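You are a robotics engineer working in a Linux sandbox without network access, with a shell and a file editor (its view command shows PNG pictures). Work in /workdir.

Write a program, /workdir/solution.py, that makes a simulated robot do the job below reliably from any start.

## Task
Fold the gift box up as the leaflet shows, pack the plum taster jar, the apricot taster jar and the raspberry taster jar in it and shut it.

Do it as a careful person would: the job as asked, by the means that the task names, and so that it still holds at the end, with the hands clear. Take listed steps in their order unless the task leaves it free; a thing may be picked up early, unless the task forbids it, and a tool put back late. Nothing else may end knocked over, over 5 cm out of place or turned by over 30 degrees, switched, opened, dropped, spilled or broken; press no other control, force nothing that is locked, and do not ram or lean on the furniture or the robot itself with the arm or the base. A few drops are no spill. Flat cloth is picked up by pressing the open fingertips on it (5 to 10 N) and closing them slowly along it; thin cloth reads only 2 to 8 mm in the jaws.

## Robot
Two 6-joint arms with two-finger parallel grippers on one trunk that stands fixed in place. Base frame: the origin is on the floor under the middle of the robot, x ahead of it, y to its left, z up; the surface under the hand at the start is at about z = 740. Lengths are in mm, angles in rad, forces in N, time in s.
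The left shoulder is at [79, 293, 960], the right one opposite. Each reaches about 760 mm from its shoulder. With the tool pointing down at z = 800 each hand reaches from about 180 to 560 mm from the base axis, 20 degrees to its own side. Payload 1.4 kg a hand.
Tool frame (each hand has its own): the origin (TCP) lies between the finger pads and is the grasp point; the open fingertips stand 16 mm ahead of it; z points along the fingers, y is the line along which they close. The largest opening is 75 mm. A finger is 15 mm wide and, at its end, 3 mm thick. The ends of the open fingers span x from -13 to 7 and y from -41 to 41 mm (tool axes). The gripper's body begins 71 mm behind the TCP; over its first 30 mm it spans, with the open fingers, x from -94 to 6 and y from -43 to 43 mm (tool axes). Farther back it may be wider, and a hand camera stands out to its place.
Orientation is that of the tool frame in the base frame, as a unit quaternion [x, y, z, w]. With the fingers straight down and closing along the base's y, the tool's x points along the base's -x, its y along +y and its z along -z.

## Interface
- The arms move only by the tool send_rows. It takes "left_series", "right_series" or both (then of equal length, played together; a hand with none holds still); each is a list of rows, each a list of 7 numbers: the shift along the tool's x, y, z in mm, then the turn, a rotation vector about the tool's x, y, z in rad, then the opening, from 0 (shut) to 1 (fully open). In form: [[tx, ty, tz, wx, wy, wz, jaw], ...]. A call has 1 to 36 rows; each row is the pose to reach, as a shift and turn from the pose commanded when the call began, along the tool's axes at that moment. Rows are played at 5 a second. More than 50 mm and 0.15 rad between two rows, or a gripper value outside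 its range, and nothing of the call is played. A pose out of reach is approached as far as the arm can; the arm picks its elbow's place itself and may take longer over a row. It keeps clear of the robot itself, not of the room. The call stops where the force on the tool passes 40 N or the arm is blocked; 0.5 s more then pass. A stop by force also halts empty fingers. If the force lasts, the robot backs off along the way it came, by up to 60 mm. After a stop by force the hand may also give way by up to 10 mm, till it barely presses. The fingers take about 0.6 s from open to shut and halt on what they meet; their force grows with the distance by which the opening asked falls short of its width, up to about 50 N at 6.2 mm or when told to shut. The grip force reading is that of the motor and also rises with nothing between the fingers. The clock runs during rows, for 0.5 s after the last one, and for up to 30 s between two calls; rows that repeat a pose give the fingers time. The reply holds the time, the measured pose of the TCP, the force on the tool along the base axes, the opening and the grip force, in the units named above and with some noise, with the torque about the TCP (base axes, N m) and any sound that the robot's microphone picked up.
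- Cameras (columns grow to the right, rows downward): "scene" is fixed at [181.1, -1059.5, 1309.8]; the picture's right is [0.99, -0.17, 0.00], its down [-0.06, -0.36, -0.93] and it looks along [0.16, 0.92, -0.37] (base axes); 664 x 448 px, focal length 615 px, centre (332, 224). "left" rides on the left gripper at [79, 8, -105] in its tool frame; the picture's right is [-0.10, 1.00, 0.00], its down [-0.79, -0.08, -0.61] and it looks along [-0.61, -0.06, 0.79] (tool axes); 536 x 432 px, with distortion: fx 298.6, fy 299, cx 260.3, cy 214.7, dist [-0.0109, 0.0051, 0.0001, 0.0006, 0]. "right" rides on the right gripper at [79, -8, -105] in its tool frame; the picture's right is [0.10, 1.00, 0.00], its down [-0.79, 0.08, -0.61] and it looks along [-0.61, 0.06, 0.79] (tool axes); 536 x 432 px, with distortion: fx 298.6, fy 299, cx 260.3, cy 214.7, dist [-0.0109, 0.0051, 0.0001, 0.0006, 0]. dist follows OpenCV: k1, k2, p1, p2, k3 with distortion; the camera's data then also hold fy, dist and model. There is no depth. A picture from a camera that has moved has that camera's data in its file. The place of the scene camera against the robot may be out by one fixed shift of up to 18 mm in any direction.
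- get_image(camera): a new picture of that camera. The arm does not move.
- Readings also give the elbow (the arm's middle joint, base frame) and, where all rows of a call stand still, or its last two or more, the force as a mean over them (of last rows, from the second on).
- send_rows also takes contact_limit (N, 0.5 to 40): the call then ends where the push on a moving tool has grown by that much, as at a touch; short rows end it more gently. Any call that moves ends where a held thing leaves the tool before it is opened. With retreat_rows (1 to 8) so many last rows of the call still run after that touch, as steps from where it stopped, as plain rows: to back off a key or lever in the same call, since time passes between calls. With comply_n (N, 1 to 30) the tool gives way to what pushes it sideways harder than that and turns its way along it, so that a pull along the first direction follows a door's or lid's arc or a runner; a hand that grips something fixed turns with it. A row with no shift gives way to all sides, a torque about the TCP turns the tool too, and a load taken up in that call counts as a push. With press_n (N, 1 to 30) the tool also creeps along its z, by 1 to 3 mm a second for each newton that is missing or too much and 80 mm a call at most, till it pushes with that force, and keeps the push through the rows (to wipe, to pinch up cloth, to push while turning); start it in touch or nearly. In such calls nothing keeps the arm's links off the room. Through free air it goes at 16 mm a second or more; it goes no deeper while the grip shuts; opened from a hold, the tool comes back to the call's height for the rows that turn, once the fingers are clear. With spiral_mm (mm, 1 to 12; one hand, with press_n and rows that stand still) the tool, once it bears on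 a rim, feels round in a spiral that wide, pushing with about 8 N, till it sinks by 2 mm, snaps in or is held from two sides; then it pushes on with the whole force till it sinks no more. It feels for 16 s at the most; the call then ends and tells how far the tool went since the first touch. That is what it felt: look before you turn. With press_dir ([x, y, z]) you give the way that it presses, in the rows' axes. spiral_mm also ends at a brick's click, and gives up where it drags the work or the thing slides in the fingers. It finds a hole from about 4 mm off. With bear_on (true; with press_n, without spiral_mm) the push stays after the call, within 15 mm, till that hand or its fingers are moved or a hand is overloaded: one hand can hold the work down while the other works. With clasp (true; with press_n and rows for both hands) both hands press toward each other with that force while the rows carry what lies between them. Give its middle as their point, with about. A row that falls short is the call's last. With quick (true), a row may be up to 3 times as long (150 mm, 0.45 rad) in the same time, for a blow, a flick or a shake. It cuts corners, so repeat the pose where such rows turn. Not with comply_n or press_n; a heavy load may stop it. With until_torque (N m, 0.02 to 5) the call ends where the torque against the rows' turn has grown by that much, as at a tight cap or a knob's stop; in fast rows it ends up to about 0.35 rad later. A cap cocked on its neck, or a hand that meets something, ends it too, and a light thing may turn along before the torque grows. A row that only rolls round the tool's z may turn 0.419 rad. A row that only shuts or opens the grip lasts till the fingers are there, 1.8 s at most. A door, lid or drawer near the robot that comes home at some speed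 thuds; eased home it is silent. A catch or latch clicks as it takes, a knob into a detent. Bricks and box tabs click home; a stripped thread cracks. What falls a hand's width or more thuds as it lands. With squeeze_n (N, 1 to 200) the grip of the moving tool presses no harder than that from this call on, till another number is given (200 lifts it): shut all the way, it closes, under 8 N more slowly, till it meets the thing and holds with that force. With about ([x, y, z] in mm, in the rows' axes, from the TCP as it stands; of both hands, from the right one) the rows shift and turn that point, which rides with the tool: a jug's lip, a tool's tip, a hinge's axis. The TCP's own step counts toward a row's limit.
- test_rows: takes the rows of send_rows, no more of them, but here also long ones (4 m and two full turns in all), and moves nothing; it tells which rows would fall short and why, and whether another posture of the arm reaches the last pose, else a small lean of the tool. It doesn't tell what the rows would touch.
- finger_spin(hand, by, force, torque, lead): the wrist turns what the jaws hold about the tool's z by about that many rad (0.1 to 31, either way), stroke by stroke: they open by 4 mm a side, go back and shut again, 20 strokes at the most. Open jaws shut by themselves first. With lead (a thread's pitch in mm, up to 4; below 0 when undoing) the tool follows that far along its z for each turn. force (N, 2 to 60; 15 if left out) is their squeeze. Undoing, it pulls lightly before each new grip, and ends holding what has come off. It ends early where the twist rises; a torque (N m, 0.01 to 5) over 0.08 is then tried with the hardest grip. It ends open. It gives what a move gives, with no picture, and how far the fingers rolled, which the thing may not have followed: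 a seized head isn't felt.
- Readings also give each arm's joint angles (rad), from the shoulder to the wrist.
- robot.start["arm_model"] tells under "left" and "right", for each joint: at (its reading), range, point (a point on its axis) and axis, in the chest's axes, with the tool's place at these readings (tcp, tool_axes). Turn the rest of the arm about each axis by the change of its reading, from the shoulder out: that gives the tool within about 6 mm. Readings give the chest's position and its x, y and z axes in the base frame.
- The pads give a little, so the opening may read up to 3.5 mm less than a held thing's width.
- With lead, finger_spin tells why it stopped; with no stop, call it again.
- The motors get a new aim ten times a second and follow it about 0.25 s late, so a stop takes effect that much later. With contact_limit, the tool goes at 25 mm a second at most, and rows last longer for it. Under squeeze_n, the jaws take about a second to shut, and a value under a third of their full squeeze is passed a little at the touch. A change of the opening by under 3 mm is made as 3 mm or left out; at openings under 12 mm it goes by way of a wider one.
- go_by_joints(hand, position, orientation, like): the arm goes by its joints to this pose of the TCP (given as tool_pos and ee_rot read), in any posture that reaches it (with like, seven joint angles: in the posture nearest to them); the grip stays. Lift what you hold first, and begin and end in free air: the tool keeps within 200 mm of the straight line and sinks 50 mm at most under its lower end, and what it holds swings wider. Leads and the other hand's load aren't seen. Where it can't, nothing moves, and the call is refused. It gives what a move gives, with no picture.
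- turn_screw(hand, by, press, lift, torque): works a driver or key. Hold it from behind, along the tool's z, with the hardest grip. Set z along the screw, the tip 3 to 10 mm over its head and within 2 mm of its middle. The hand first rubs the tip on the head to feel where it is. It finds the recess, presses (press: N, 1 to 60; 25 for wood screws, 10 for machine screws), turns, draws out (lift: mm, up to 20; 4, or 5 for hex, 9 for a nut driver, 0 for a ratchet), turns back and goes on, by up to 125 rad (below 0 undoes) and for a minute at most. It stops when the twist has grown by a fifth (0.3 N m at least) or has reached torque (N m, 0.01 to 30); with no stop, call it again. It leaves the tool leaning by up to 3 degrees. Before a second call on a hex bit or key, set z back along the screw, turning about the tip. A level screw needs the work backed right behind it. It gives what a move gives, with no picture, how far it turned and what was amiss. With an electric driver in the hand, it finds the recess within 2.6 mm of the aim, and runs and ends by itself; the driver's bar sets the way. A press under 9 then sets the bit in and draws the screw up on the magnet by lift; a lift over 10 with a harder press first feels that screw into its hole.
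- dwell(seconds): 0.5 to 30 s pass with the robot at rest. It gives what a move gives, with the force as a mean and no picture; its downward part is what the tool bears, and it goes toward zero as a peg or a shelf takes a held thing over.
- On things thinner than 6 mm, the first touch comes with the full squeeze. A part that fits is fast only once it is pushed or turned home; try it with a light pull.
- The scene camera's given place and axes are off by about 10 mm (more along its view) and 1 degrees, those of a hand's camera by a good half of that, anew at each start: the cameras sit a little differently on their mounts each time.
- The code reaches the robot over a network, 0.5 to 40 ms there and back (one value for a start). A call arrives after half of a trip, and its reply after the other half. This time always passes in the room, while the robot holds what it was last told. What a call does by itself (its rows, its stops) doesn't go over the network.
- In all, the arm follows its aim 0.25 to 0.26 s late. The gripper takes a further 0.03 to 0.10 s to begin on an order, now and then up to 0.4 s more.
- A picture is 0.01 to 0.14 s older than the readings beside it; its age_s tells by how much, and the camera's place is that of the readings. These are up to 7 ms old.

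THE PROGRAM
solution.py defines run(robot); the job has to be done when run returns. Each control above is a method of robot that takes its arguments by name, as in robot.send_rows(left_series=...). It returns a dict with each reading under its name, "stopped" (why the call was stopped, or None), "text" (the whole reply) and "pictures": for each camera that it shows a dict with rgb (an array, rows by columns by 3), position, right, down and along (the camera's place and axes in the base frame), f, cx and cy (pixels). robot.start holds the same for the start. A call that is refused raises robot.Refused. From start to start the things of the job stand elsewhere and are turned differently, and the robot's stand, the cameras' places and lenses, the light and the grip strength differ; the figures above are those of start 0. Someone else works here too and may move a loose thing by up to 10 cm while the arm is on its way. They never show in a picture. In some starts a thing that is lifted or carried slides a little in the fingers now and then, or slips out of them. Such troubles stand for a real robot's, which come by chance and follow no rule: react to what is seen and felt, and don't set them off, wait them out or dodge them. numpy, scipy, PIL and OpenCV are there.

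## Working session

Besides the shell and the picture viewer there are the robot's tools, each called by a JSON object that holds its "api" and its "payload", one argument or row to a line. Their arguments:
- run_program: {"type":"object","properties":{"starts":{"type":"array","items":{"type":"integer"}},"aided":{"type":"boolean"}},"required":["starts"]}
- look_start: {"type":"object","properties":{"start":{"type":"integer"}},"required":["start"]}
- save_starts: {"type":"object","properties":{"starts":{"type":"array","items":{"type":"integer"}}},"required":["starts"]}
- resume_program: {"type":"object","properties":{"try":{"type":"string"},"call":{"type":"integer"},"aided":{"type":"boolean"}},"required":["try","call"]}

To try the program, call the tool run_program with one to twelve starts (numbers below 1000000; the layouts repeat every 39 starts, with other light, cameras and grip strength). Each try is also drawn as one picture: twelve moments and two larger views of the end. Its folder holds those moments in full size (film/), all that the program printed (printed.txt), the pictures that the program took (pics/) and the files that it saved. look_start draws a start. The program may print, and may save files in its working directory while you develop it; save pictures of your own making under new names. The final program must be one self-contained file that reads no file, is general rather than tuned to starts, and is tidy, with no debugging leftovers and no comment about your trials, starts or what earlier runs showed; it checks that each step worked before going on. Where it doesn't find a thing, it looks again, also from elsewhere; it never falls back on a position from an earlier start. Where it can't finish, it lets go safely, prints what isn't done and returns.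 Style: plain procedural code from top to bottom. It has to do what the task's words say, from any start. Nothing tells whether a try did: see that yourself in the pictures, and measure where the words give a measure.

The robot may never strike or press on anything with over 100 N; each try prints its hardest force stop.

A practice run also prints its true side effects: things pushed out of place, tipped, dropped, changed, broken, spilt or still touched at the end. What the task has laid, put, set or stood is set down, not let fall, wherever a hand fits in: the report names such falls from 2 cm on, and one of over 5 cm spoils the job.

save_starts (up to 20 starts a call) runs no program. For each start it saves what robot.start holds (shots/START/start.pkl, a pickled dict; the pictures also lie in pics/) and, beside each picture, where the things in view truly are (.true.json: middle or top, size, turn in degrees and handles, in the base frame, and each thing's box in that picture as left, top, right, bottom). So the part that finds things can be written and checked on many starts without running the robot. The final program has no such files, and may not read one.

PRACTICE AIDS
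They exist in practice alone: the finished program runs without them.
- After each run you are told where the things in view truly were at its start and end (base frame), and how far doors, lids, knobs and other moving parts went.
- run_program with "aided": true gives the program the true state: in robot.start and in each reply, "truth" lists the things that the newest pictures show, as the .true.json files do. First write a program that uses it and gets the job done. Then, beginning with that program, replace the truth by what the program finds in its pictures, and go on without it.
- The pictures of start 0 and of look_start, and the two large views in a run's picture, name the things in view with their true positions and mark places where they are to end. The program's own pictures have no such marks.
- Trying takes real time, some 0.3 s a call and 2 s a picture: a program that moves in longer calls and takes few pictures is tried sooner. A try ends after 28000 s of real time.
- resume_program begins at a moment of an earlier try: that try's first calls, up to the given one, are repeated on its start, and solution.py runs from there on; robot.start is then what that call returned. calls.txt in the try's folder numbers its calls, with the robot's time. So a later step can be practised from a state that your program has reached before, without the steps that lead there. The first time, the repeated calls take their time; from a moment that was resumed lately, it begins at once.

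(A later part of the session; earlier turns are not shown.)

View /workdir/m0.png

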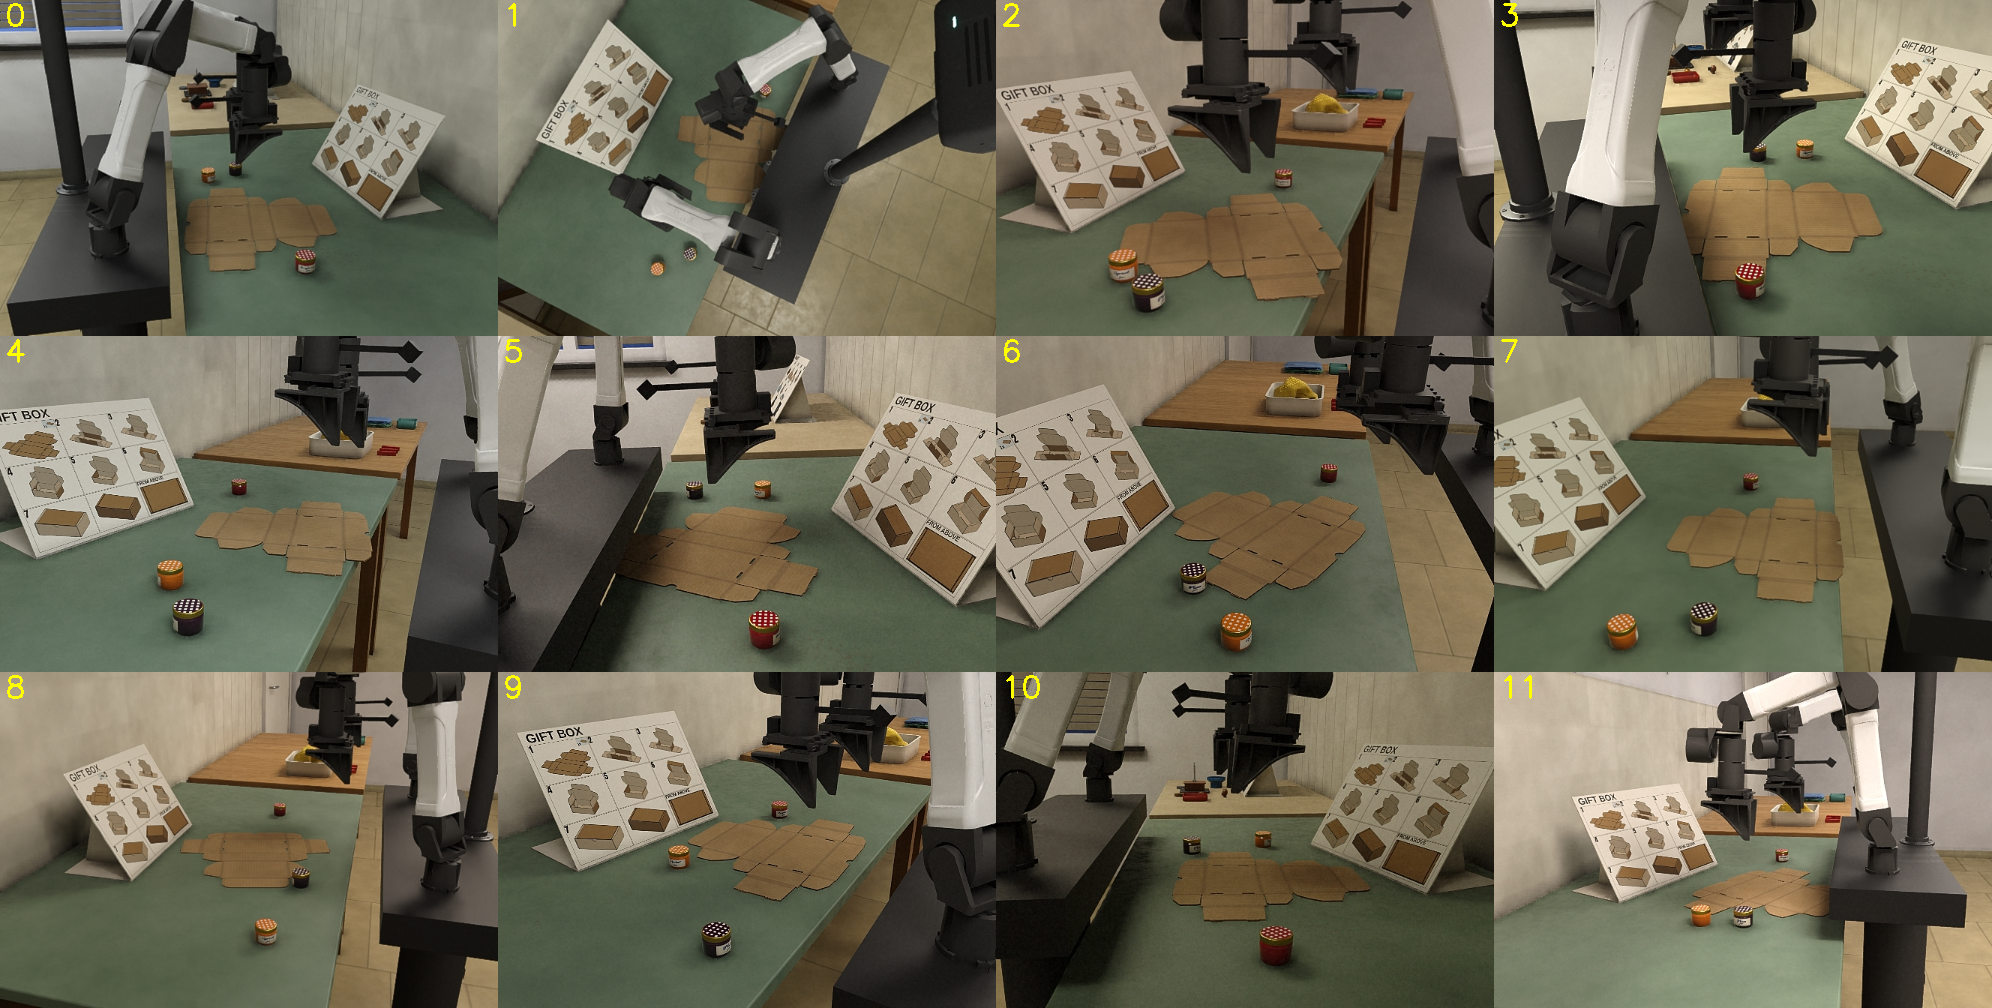

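View /workdir/m12.png

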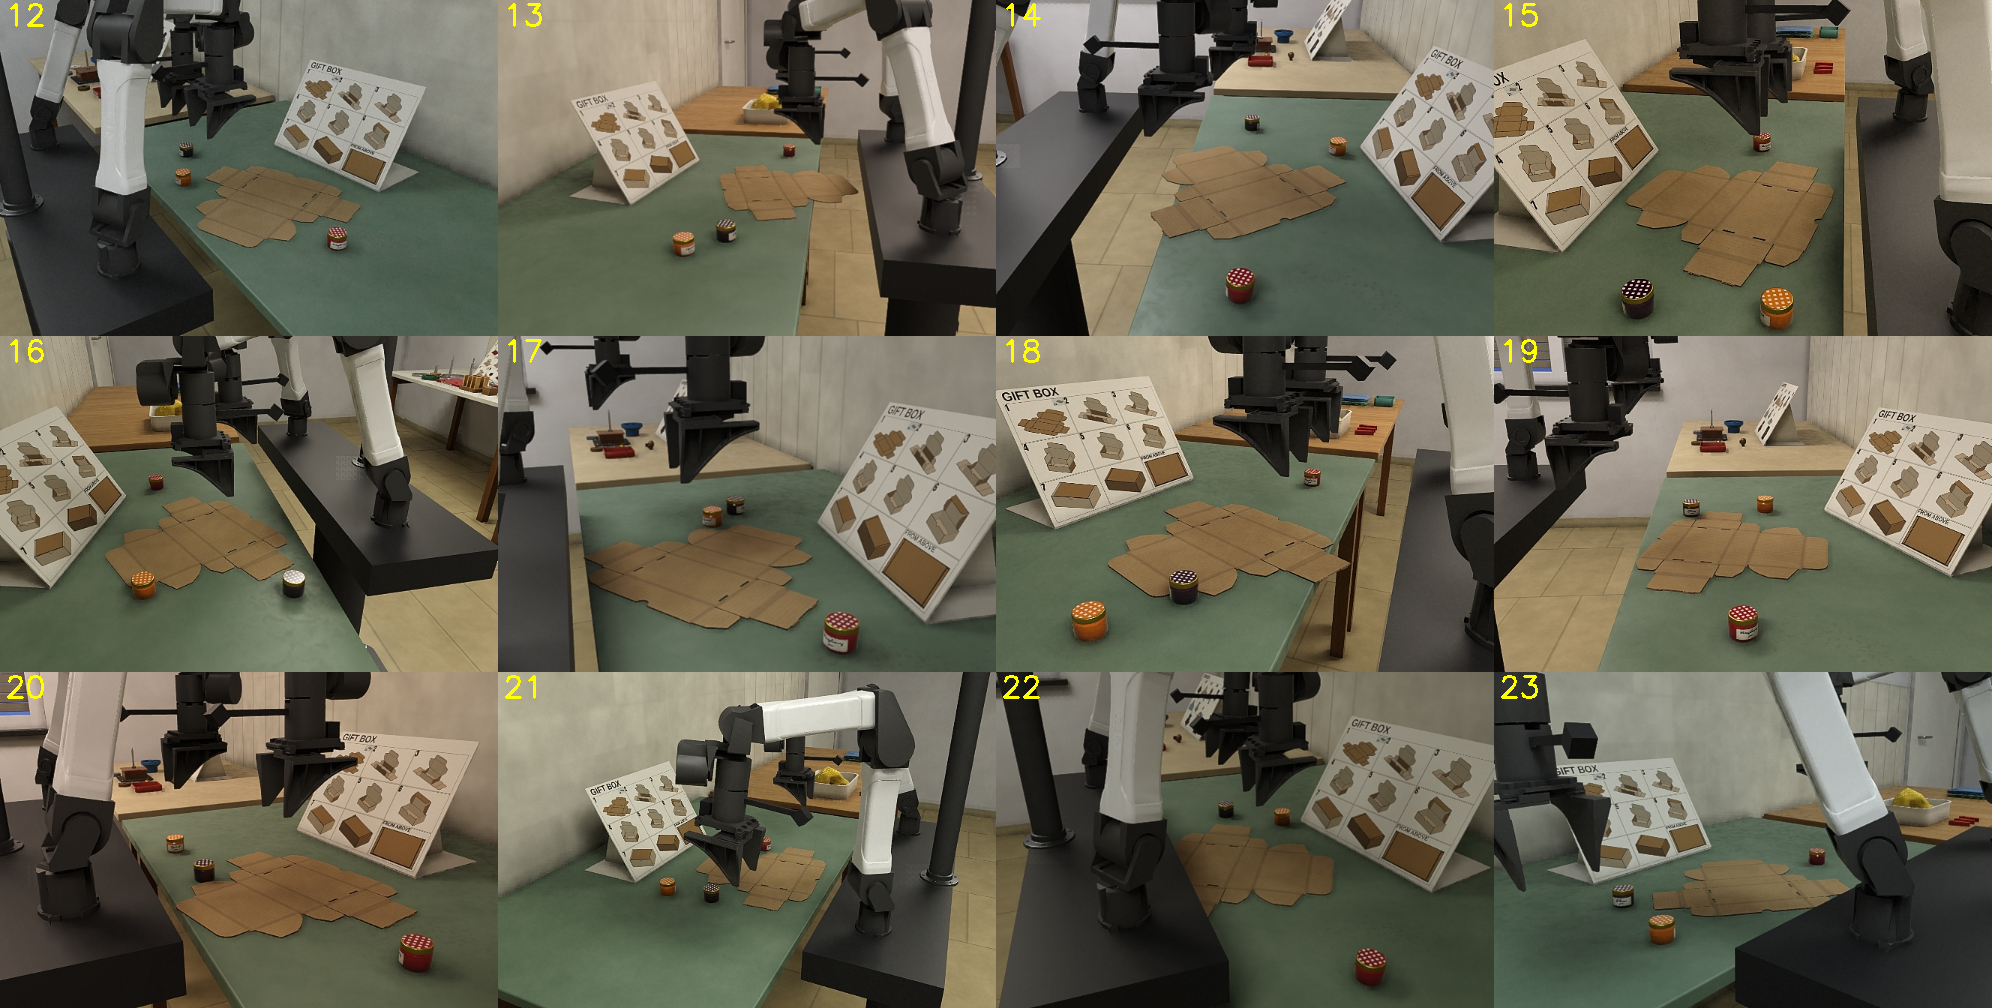

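View /workdir/m24.png

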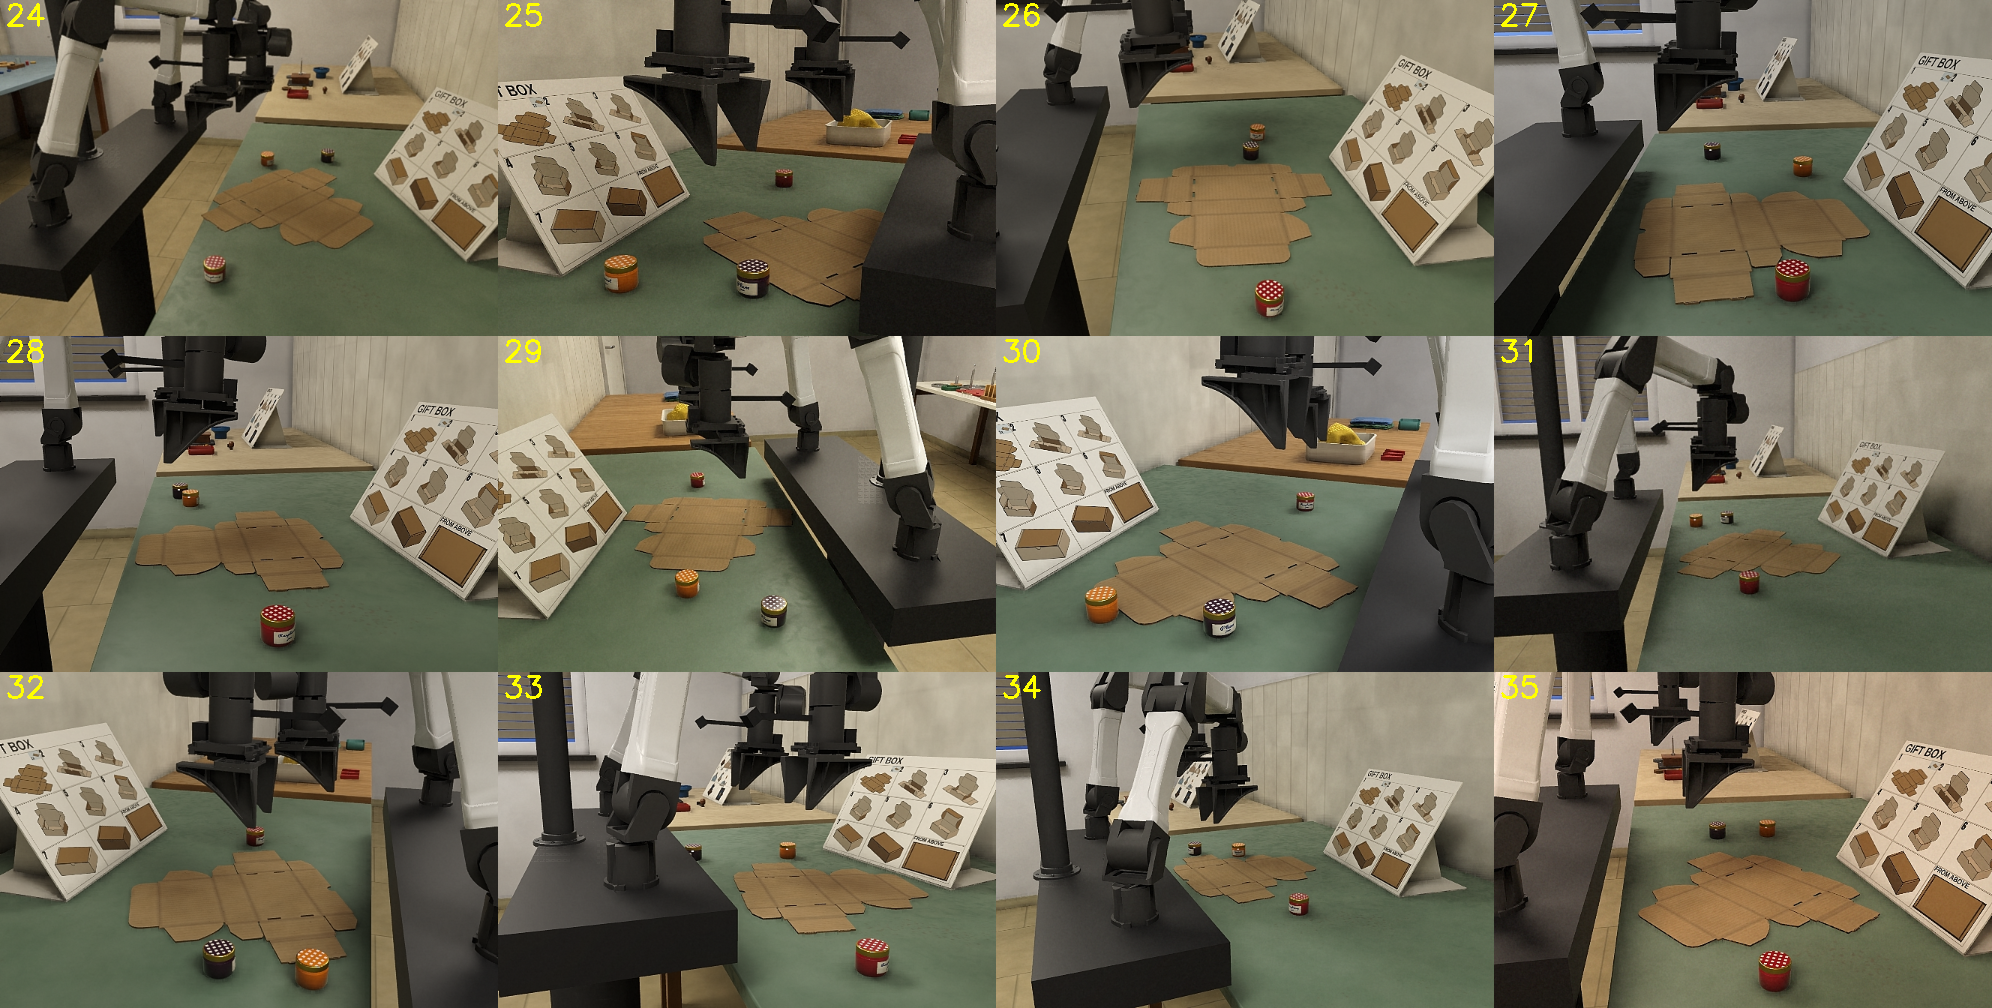

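```bash
cd /workdir; python3 -c "
import json
for s in [0,4,8]:
  T={}
  for c in ['scene','left','right']:
    for t in json.load(open(f'shots/{s}/pics/000_{c}.true.json'))['things']: T[t['name']]=t
  import numpy as np
  b=T['gift box'];a=np.radians(b['yaw']);R=np.array([[np.cos(a),-np.sin(a),0],[np.sin(a),np.cos(a),0],[0,0,1]])
  f=lambda p:((np.array(p)-b['centre'])@R).round(1).tolist()
  print(s)
  for n,t in T.items():
    if 'pivot' in t: print(n,f(t['centre']),'piv',f(t['pivot']),'ax',(np.array(t['axis'])@R).round(1),[f(h) for h in t.get('handles',[])],t['shut_open'])
    elif 'top' in t: print(n,f(t['top']))
"
```

```text
0
gift box inside [-0.4, 4.0, 2.0]
gift box left inner wall [-188.1, 0.3, 0.0] piv [-161.0, 1.2, 0.0] ax [0. 1. 0.] [[-207.3, 1.3, 0.0]] [90.0, 0.0]
gift box left wall top [-156.9, 0.6, 0.0] piv [-153.9, 0.9, 0.0] ax [0. 1. 0.] [] [90.0, 0.0]
gift box right outer wall [125.7, 0.1, 0.0] piv [97.5, 0.2, 0.0] ax [-0. -1.  0.] [] [90.0, 0.0]
gift box left outer wall [-126.8, 0.8, 0.0] piv [-98.6, 0.7, 0.0] ax [0. 1. 0.] [] [90.0, 0.0]
gift box back wall [-0.5, 81.4, 0.0] piv [-0.7, 54.2, 0.0] ax [ 1. -0.  0.] [] [90.0, 0.0]
gift box right back ear [118.3, 79.8, 0.0] piv [94.9, 82.4, 0.0] ax [-0. -1.  0.] [[136.8, 75.7, 0.0]] [90.0, 0.0]
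gift box right wall top [155.9, -0.7, 0.0] piv [152.8, -0.0, 0.0] ax [-0. -1.  0.] [] [90.0, 0.0]
gift box left back ear [-119.1, 81.0, 0.0] piv [-95.1, 82.5, 0.0] ax [0. 1. 0.] [[-136.8, 77.1, 0.0]] [90.0, 0.0]
gift box front wall [-0.5, -81.5, 0.0] piv [-0.4, -53.3, 0.0] ax [-1.  0.  0.] [] [90.0, 0.0]
gift box right front ear [118.0, -80.1, 0.0] piv [94.2, -82.6, 0.0] ax [-0. -1.  0.] [[135.7, -76.2, 0.0]] [90.0, 0.0]
gift box right inner wall [187.1, -0.4, 0.0] piv [159.9, -0.3, 0.0] ax [-0. -1.  0.] [[206.2, -0.5, 0.0]] [90.0, 0.0]
4
gift box inside [-0.1, 4.1, 2.0]
gift box front wall [0.7, -81.2, 0.0] piv [0.7, -54.6, 0.0] ax [-1. -0.  0.] [] [90.0, 0.0]
gift box right front ear [119.1, -79.8, 0.0] piv [94.9, -82.5, 0.0] ax [ 0. -1.  0.] [[137.5, -75.9, 0.0]] [90.0, 0.0]
gift box left front ear [-118.4, -81.5, 0.0] piv [-94.1, -83.0, 0.0] ax [-0.  1.  0.] [[-136.9, -77.2, 0.0]] [90.0, 0.0]
gift box right outer wall [126.4, 0.6, 0.0] piv [98.5, -0.2, 0.0] ax [ 0. -1.  0.] [] [90.0, 0.0]
gift box left inner wall [-187.0, -1.0, 0.0] piv [-160.3, -1.0, 0.0] ax [-0.  1.  0.] [[-206.6, -1.6, 0.0]] [90.0, 0.0]
gift box left outer wall [-125.4, -0.8, 0.0] piv [-97.7, -1.0, 0.0] ax [-0.  1.  0.] [] [90.0, 0.0]
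gift box back wall [0.2, 81.0, 0.0] piv [0.0, 53.4, 0.0] ax [1. 0. 0.] [] [90.0, 0.0]
gift box left wall top [-156.2, -0.9, 0.0] piv [-153.1, -0.6, 0.0] ax [-0.  1.  0.] [] [90.0, 0.0]
gift box right wall top [157.2, 0.7, 0.0] piv [153.1, 0.6, 0.0] ax [ 0. -1.  0.] [] [90.0, 0.0]
gift box right back ear [118.1, 80.5, 0.0] piv [94.8, 81.8, 0.0] ax [ 0. -1.  0.] [[136.6, 76.2, 0.0]] [90.0, 0.0]
gift box right inner wall [187.0, 1.0, 0.0] piv [160.1, -0.0, 0.0] ax [ 0. -1.  0.] [[206.4, 0.6, 0.0]] [90.0, 0.0]
8
gift box inside [0.1, 4.1, 2.0]
gift box left lid wing [-106.4, 163.1, 0.0] piv [-86.6, 159.9, 0.0] ax [-0.  1.  0.] [[-125.1, 174.3, 0.0]] [90.0, 0.0]
gift box left back ear [-118.2, 80.3, 0.0] piv [-94.9, 82.4, 0.0] ax [-0.  1.  0.] [[-136.7, 77.0, 0.0]] [90.0, 0.0]
gift box left inner wall [-187.3, 0.5, 0.0] piv [-160.3, 0.5, 0.0] ax [-0.  1.  0.] [[-206.9, 0.6, 0.0]] [90.0, 0.0]
gift box tuck flap [-0.4, 238.2, 0.0] piv [0.4, 214.2, 0.0] ax [1. 0. 0.] [[-0.1, 254.7, 0.0]] [90.0, 0.0]
gift box left wall top [-157.2, 0.7, 0.0] piv [-153.1, 0.6, 0.0] ax [-0.  1.  0.] [] [90.0, 0.0]
gift box lid [-0.2, 161.6, 0.0] piv [0.4, 109.6, 0.0] ax [1. 0. 0.] [] [90.0, 0.0]
gift box left outer wall [-126.1, 0.7, 0.0] piv [-98.2, 0.4, 0.0] ax [-0.  1.  0.] [] [90.0, 0.0]
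gift box back wall [0.2, 81.7, 0.0] piv [0.2, 54.8, 0.0] ax [1. 0. 0.] [] [90.0, 0.0]
gift box left front ear [-118.7, -80.0, 0.0] piv [-95.5, -82.1, 0.0] ax [-0.  1.  0.] [[-137.4, -76.0, 0.0]] [90.0, 0.0]
gift box right lid wing [106.8, 162.9, 0.0] piv [87.3, 159.8, 0.0] ax [ 0. -1.  0.] [[125.2, 173.5, 0.0]] [90.0, 0.0]
gift box right back ear [119.0, 81.0, 0.0] piv [94.5, 82.3, 0.0] ax [ 0. -1.  0.] [[136.7, 77.3, 0.0]] [90.0, 0.0]
```

```bash
cd /workdir; mkdir -p dev; cat > dev/lib0.py <<'E'
import numpy as np, cv2, json, pickle
from scipy.spatial.transform import Rotation as Rot
def pose(r,h): return np.array(r[h+'_tool_pos'],float), Rot.from_quat(r[h+'_ee_rot']).as_matrix()
E
cat > solution.py <<'E'
import numpy as np, cv2, json, pickle
from scipy.spatial.transform import Rotation as Rot
DOWN=np.diag([-1.,1,-1])
def ori(yaw=0,pitch=0):
    return Rot.from_euler('z',yaw,degrees=True).as_matrix()@Rot.from_euler('y',-pitch,degrees=True).as_matrix()@DOWN
def run(robot):
    print([m for m in dir(robot) if not m.startswith('_')])
    print(json.dumps(robot.start.get('truth'))[:600])
    def go(h,p,R):
        try:
            r=robot.go_by_joints(hand=h,position=list(p),orientation=list(Rot.from_matrix(R).as_quat()))
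            print(r['text'])
        except robot.Refused as e: print('refused',e)
    go('left',[330,330,1000],ori())
    for p,R in [([560,-60,1000],ori(0,25)),([600,-60,950],ori(0,20)),([600,-130,950],ori(0,20)),([600,10,950],ori(0,20)),([600,-60,880],ori(0,20)),([450,-60,1050],ori(0,-20)),([330,-60,1000],ori(0,-25))]:
        go('right',p,R)
        r=robot.get_image(camera='right')
        print(r.keys())
    robot.get_image(camera='scene')
E
python3 -c "
import cv2
im=cv2.imread('shots/18/pics/000_scene.png')[40:280,0:280]
cv2.imwrite('t.png',cv2.resize(im,None,fx=4,fy=4,interpolation=cv2.INTER_CUBIC))"
```

```text
(no output)
```

View /workdir/t.png

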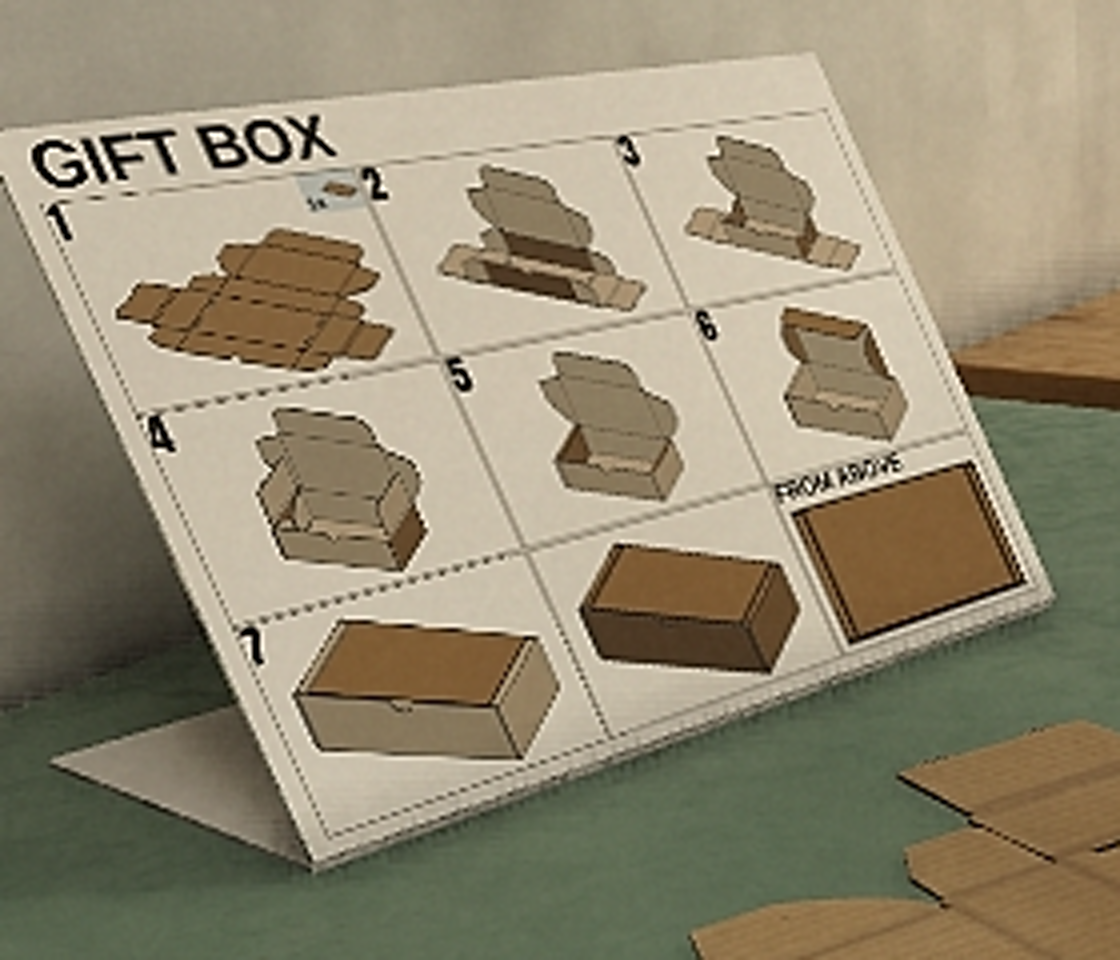

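{"api": "run_program", "payload": {
  "starts": [0],
  "aided": true
}}

```text
start 0: the program ran to its end; ended at 2 s after 16 calls; force stops 0; side effects: none; picture: runs/004_start0/film.png
truly, at the start (base frame, mm): gift box middle [316.0, -24.0, 741.0], turned -96.0 degrees; plum taster jar middle [383.0, 301.0, 758.0], turned 151.0 degrees; gift box inside top [320.0, -24.0, 743.0], turned -96.0 degrees; apricot taster jar middle [292.0, 261.0, 758.0], turned 42.0 degrees; raspberry taster jar middle [445.0, -259.0, 758.0], turned -2.0 degrees; gift box left inner wall middle [336.0, 163.0, 741.0], turned to 0.0 degrees (shut 90.0, open 0.0); gift box left wall top middle [333.0, 132.0, 741.0], turned to 0.0 degrees (shut 90.0, open 0.0); gift box right outer wall middle [303.0, -149.0, 741.0], turned to -0.0 degrees (shut 90.0, open 0.0); gift box left outer wall middle [330.0, 102.0, 741.0], turned to -0.0 degrees (shut 90.0, open 0.0); gift box back wall middle [397.0, -32.0, 741.0], turned to -0.0 degrees (shut 90.0, open 0.0); gift box right back ear middle [383.0, -150.0, 741.0], turned to 0.0 degrees (shut 90.0, open 0.0); gift box right wall top middle [299.0, -179.0, 741.0], turned to 0.0 degrees (shut 90.0, open 0.0); gift box left back ear middle [409.0, 86.0, 741.0], turned to 0.0 degrees (shut 90.0, open 0.0); gift box front wall middle [235.0, -15.0, 741.0], turned to 0.0 degrees (shut 90.0, open 0.0); gift box right front ear middle [224.0, -133.0, 741.0], turned to -0.0 degrees (shut 90.0, open 0.0); gift box right inner wall middle [296.0, -210.0, 741.0], turned to 0.0 degrees (shut 90.0, open 0.0)
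truly, at the end (base frame, mm): gift box middle [316.0, -24.0, 741.0], turned -96.0 degrees; plum taster jar middle [383.0, 301.0, 758.0], turned 151.0 degrees; gift box inside top [320.0, -24.0, 743.0], turned -96.0 degrees; apricot taster jar middle [292.0, 261.0, 758.0], turned 42.0 degrees; raspberry taster jar middle [445.0, -259.0, 758.0], turned -2.0 degrees; gift box right outer wall middle [303.0, -149.0, 741.0], turned to -0.0 degrees (shut 90.0, open 0.0); gift box back wall middle [397.0, -32.0, 741.0], turned to -0.0 degrees (shut 90.0, open 0.0); gift box right back ear middle [383.0, -150.0, 741.0], turned to 0.0 degrees (shut 90.0, open 0.0); gift box right wall top middle [299.0, -179.0, 741.0], turned to 0.0 degrees (shut 90.0, open 0.0); gift box front wall middle [235.0, -15.0, 741.0], turned to 0.0 degrees (shut 90.0, open 0.0); gift box right front ear middle [224.0, -133.0, 741.0], turned to -0.0 degrees (shut 90.0, open 0.0); gift box right inner wall middle [296.0, -210.0, 741.0], turned to 0.0 degrees (shut 90.0, open 0.0); gift box right lid wing middle [466.0, -147.0, 741.0], turned to 0.0 degrees (shut 90.0, open 0.0); gift box lid middle [477.0, -41.0, 741.0], turned to -0.0 degrees (shut 90.0, open 0.0); gift box left outer wall middle [330.0, 102.0, 741.0], turned to -0.0 degrees (shut 90.0, open 0.0); gift box left back ear middle [409.0, 86.0, 741.0], turned to 0.0 degrees (shut 90.0, open 0.0)
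truly, parts that move: gift box left inner wall turns from 90 (shut) to 0 (open) degrees: 0 at the start, 0 to 0 on the way, 0 at the end; gift box left wall top turns from 90 (shut) to 0 (open) degrees: 0 at the start, 0 to 0 on the way, 0 at the end; gift box right outer wall turns from 90 (shut) to 0 (open) degrees: -0 at the start, -0 to -0 on the way, -0 at the end; gift box left outer wall turns from 90 (shut) to 0 (open) degrees: -0 at the start, -0 to -0 on the way, -0 at the end; gift box back wall turns from 90 (shut) to 0 (open) degrees: -0 at the start, -0 to -0 on the way, -0 at the end; gift box right back ear turns from 90 (shut) to 0 (open) degrees: 0 at the start, 0 to 0 on the way, 0 at the end; gift box right wall top turns from 90 (shut) to 0 (open) degrees: 0 at the start, 0 to 0 on the way, 0 at the end; gift box left back ear turns from 90 (shut) to 0 (open) degrees: 0 at the start, 0 to 0 on the way, 0 at the end
['Refused', 'start']
[{"name": "gift box", "centre": [316.0, -24.0, 741.0], "size": [196.0, 108.0, 3.0], "yaw": -96.0, "tilt": 0, "foot_top_z": [740.0, 743.0]}, {"name": "plum taster jar", "centre": [383.0, 301.0, 758.0], "size": [43.0, 43.0, 37.0], "yaw": 151.0, "tilt": 0, "foot_top_z": [740.0, 777.0]}, {"name": "gift box inside", "top": [320.0, -24.0, 743.0], "size": [152.0, 81.0], "yaw": -96.0}, {"name": "apricot taster jar", "centre": [292.0, 261.0, 758.0], "size": [43.0, 43.0, 37.0], "yaw": 42.0, "tilt": 0, "foot_top_z": [740.0, 777.0]}, {"name": "raspberry taster jar", "centre": [445.0, -259.0, 758.0], "size
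time: 1.1
left_tool_pos: [333.2, 331.1, 998.1]
left_ee_rot: [-0.002, 1.0, 0.005, 0.002]
left_wrist_force: [2.9, -0.6, 1.1]
left_moment: [0.09, -0.03, 0.08]
left_opening: 74.9
left_finger_force: 0.0
left_joint angles: [-0.093, 0.176, 0.0, 1.56, 1.4, 1.581, -0.089]
left_elbow: [125.9, 305.9, 1220.2]
right_tool_pos: [325.3, -77.8, 953.2]
right_ee_rot: [-0.002, 1.0, -0.002, 0.003]
right_wrist_force: [-0.1, -0.1, 0.3]
right_moment: [-0.02, 0.03, 0.0]
right_opening: 74.9
right_finger_force: 0.1
right_joint angles: [0.627, 0.421, 0.0, 1.419, 1.299, 1.576, 0.621]
right_elbow: [164.0, -225.0, 1201.0]
chest position: [0.0, 0.1, 960.2]
chest axes: [[1.0, 0.0001, 0.0], [-0.0001, 1.0, 0.0], [0.0, 0.0, 1.0]]
refused it found no way there; nothing moved
dict_keys(['stopped', 'text', 'taken', 'truth', 'pictures'])
refused it found no way there; nothing moved
dict_keys(['stopped', 'text', 'taken', 'truth', 'pictures'])
refused it found no way there; nothing moved
dict_keys(['stopped', 'text', 'taken', 'truth', 'pictures'])
refused it found no way there; nothing moved
dict_keys(['stopped', 'text', 'taken', 'truth', 'pictures'])
refused it found no way there; nothing moved
dict_keys(['stopped', 'text', 'taken', 'truth', 'pictures'])
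refused it found no way there; nothing moved
dict_keys(['stopped', 'text', 'taken', 'truth', 'pictures'])
refused it found no way there; nothing moved
dict_keys(['stopped', 'text', 'taken', 'truth', 'pictures'])
```

```bash
cd /workdir; cat > dev/kin.py <<'E'
import numpy as np, pickle
from scipy.spatial.transform import Rotation as Rot
def fk(m,q):
    R=np.eye(3);t=np.zeros(3)
    for i in range(7):
        a=np.array(m['axis'][i]); 
        if not a.any(): continue
        p=np.array(m['point'][i]); Ri=Rot.from_rotvec(a/np.linalg.norm(a)*(q[i]-m['at'][i])).as_matrix()
        t=t+R@(p-Ri@p); R=R@Ri
    return R@np.array(m['tcp'])+t+[0,0,960], R@np.array(m['tool_axes']).T,R,t
if __name__=='__main__':
    np.set_printoptions(precision=2,suppress=True)
    for s in [0,1,5]:
      d=pickle.load(open(f'shots/{s}/start.pkl','rb'))
      for h in ['left','right']:
        m=d['arm_model'][h]
        q=np.array([0,0,0,np.pi/2,np.pi/2,np.pi/2,0])
        R=np.eye(3);t=np.zeros(3)
        print(s,h)
        for i in range(7):
            a=np.array(m['axis'][i])
            if not a.any(): continue
            p=np.array(m['point'][i]); print('  ',i,R@p+t,R@a)
            Ri=Rot.from_rotvec(a/np.linalg.norm(a)*(q[i]-m['at'][i])).as_matrix()
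            t=t+R@(p-Ri@p); R=R@Ri
        p,R,_,_=fk(m,q);print(p,R.ravel())
E
python3 dev/kin.py | head -34; ls runs/004_start0 runs/004_start0/*/ | head -50; cat runs/004_start0/calls.txt | head -5
python3 - <<'E'
import cv2,numpy as np
a=cv2.imread('/workdir/shots/25/pics/000_scene.png')[0:240,140:400]
b=cv2.imread('/workdir/shots/2/pics/000_scene.png')[0:240,200:460]
c=cv2.imread('/workdir/shots/15/pics/000_scene.png')[0:240,220:480]
im=np.hstack([a,b,c]); im=(255*(im/255.)**0.55).astype(np.uint8)
cv2.imwrite('/workdir/t.png',cv2.resize(im,None,fx=2.4,fy=2.4,interpolation=cv2.INTER_CUBIC))
E
```

```text
0 left
   0 [ 60.  300.  -40.9] [ 0.  0. -1.]
   1 [ 80.03 299.97  -0.  ] [0. 1. 0.]
   3 [ 80.05 299.95 263.98] [0. 1. 0.]
   4 [324.96 299.97 324.02] [ 0.  1. -0.]
   5 [364.5  299.96 250.01] [ 1. -0. -0.]
   6 [324.95 299.93 214.71] [0. 0. 1.]
[ 281.01  299.96 1043.73] [-1.  0. -0.  0.  1. -0.  0. -0. -1.]
0 right
   0 [  60.  -300.   -40.9] [0. 0. 1.]
   1 [  79.98 -300.01    0.  ] [-0.  1.  0.]
   3 [  79.96 -299.96  264.  ] [-0.  1.  0.]
   4 [ 324.97 -299.9   324.05] [-0.  1.  0.]
   5 [ 364.47 -300.02  250.01] [-1. -0. -0.]
   6 [ 324.97 -299.98  214.75] [-0. -0. -1.]
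[ 281.03 -299.96 1043.73] [-1. -0. -0. -0.  1. -0.  0.  0. -1.]
1 left
   0 [ 60.  300.  -40.9] [ 0.  0. -1.]
   1 [ 80.02 300.     0.  ] [-0.  1.  0.]
   3 [ 79.95 300.01 263.99] [-0.  1. -0.]
   4 [325.02 300.05 323.99] [-0.  1.  0.]
   5 [364.45 300.08 249.94] [ 1.  0. -0.]
   6 [324.95 300.04 214.69] [0. 0. 1.]
[ 280.94  300.05 1043.72] [-1. -0. -0. -0.  1. -0.  0. -0. -1.]
1 right
   0 [  60.  -300.   -40.9] [0. 0. 1.]
   1 [  80.01 -300.      0.  ] [-0.  1.  0.]
   3 [  80.03 -299.96  264.01] [-0.  1.  0.]
   4 [ 325.02 -300.02  323.94] [-0.  1.  0.]
   5 [ 364.58 -300.    249.95] [-1. -0.  0.]
   6 [ 325.01 -300.06  214.64] [-0. -0. -1.]
[ 280.92 -300.03 1043.67] [-1. -0. -0. -0.  1. -0.  0. -0. -1.]
5 left
   0 [ 60.  300.  -40.9] [ 0.  0. -1.]
runs/004_start0:
calls.txt
film
film.png
pics
printed.txt
solution.py

runs/004_start0/film/:
00_0s.png
01_0s.png
02_0s.png
03_1s.png
04_1s.png
05_1s.png
06_1s.png
07_1s.png
08_1s.png
09_2s.png
10_2s.png
11_2s.png

runs/004_start0/pics/:
000_left.json
000_left.png
000_right.json
000_right.png
000_scene.json
000_scene.png
003_right.json
003_right.png
005_right.json
005_right.png
007_right.json
007_right.png
009_right.json
009_right.png
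011_right.json
011_right.png
013_right.json
013_right.png
015_right.json
015_right.png
016_scene.json
016_scene.png
1 1.1 s go_by_joints
2 1.1 s get_image
3 1.2 s get_image
4 1.2 s get_image
5 1.3 s get_image
```

View /workdir/t.png

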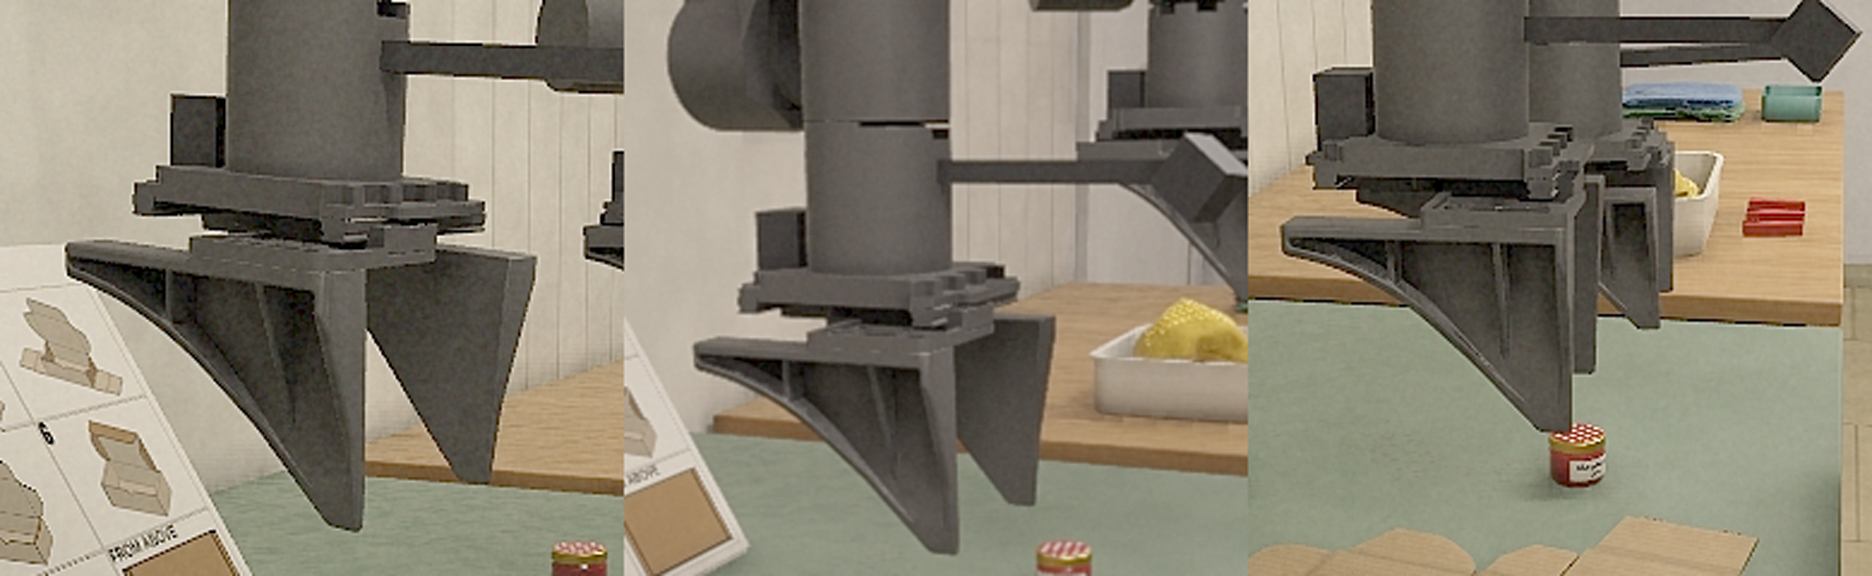

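```bash
cd /workdir; cat > dev/base.py <<'E'
import numpy as np, cv2, json, pickle, time
from scipy.spatial.transform import Rotation as Rot, Slerp
np.set_printoptions(precision=1,suppress=True,linewidth=200)
DOWN=np.diag([-1.,1,-1])
HANDS=('left','right')
def rx(a): return Rot.from_euler('x',a,degrees=True).as_matrix()
def ry(a): return Rot.from_euler('y',a,degrees=True).as_matrix()
def rz(a): return Rot.from_euler('z',a,degrees=True).as_matrix()
def rv(v): return Rot.from_rotvec(v).as_matrix()
def logr(R): return Rot.from_matrix(R).as_rotvec()
def ori(yaw=0,pitch=0,roll=0): return rz(yaw)@ry(-pitch)@rx(roll)@DOWN
S={'cmd':{}, 'jaw':{}, 'last':None,'T':{}}
def note(r):
    if 'left_tool_pos' in r: S['last']=r
    for t in r.get('truth',[]) or []: S['T'][t['name']]=t
    return r
def meas(h):
    r=S['last']; return np.array(r[h+'_tool_pos'],float), Rot.from_quat(r[h+'_ee_rot']).as_matrix()
def init(robot,state=None):
    S['robot']=robot; note(robot.start)
    for h in HANDS:
        S['cmd'][h]=meas(h); S['jaw'][h]=min(1,robot.start[h+'_opening']/75)
def joints(h,p,R):
    r=note(S['robot'].go_by_joints(hand=h,position=[float(x) for x in p],orientation=[float(x) for x in Rot.from_matrix(R).as_quat()]))
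    S['cmd'][h]=(np.array(p,float),R); return r
def play(paths,**kw):
    n=max(len(v) for v in paths.values()); r=None
    paths={h:list(v)+[v[-1]]*(n-len(v)) for h,v in paths.items()}
    for i in range(0,n,36):
        a={}
        for h,v in paths.items():
            p0,R0=S['cmd'][h]
            a[h+'_series']=[[*map(float,R0.T@(p-p0)),*map(float,logr(R0.T@R)),float(j)] for p,R,j in v[i:i+36]]
        r=note(S['robot'].send_rows(**a,**kw))
        for h,v in paths.items():
            p,R,j=v[i:i+36][-1]; S['cmd'][h]=(p,R); S['jaw'][h]=j
        if r['stopped']:
            print('STOP',r['stopped'])
            for h in paths: S['cmd'][h]=meas(h)
            break
    return r
def line(h,pts,step=25,turn=0.12):
    p0,R0=S['cmd'][h]; j0=S['jaw'][h]; out=[]
    for w in pts:
        p=np.array(w[0],float) if w[0] is not None else p0; R=w[1] if len(w)>1 and w[1] is not None else R0; j=w[2] if len(w)>2 and w[2] is not None else j0
        d=logr(R0.T@R); n=max(1,int(np.ceil(max(np.linalg.norm(p-p0)/step,np.linalg.norm(d)/turn)-1e-6)))
        for k in range(1,n+1): out.append((p0+(p-p0)*k/n,R0@rv(d*k/n),j0+(j-j0)*k/n))
        p0,R0,j0=p,R,j
    return out
def go(h,p=None,R=None,j=None,step=25,**kw): return play({h:line(h,[(p,R,j)],step)},**kw)
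def pic(c):
    r=note(S['robot'].get_image(camera=c)); return r['pictures'][c]
def show(h,tag=''):
    p,R=meas(h);c,Rc=S['cmd'][h];r=S['last']
    print(tag,h,'p',p,'err',p-c,'rot',np.degrees(logr(R@Rc.T)),'F',r[h+'_wrist_force'],'op',r[h+'_opening'])
def angles(tag=''):
    T=S['T'];b=T['gift box']
    print(tag,b['centre'],b['yaw'],b['tilt'],{''.join(w[0] for w in n.split()[2:]):t['now'] for n,t in T.items() if 'now' in t and abs(t['now'])>=1})
E
cat > dev/e1.py <<'E'
def run(robot):
    init(robot)
    joints('left',[330,330,1000],ori())
    r=joints('right',[330,-300,900],ori()); show('right')
    print(robot.test_rows(right_series=[[0,0,10,0,0,0,1],[-300,0,10,0,0,0,1]]))
    r=go('right',[330,-300,800],None,0); print(r['text']); print([k for k in r])
    for z in [775,765,760,757,754,751,748,745,740,735]:
        go('right',[330,-300,z]); show('right',z)
    for x in [332,335,340,350,340,330]:
        go('right',[x,-300,745]); show('right',x)
    go('right',[330,-300,800]); show('right')
    for d in [1,2,3,4,6,8,6,4,2,0]:
        go('right',[330+d,-300+d,800+d]); show('right',d)
    r=go('right',[330,-300,730],contact_limit=5,step=5); print(r['text']); show('right')
    go('right',S['cmd']['right'][0]+[0,0,50]); show('right')
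    r=go('right',[330,-300,770]); show('right')
    r=go('right',press_n=5); print(r['text']); show('right')
    go('right',S['cmd']['right'][0]+[0,0,50]); show('right')
    joints('right',[330,-300,900],ori());go('right',j=1)
    out=[]
    for p,R in [([330,-30,950],ori(0,-5)),([330,-30,1020],ori(0,0)),([400,-60,900],ori(0,0)),([330,-60,850],ori(0,-25)),([330,-130,850],ori(0,-25)),([330,-130,850],ori(90,0)),([330,-130,850],ori(45,0)),([330,-130,800],ori(0,-25))]:
        try: joints('right',p,R)
        except robot.Refused as e: print(e); continue
        out.append((S['last'],pic('right')))
    pickle.dump(out,open('views.pkl','wb'))
E
cat > mk <<'E'
#!/bin/bash
cd /workdir; cat dev/base.py $(for f in "$@"; do echo dev/$f.py; done) > solution.py; python3 -m py_compile solution.py
E
chmod +x mk; ./mk e1
```

```text
(no output)
```

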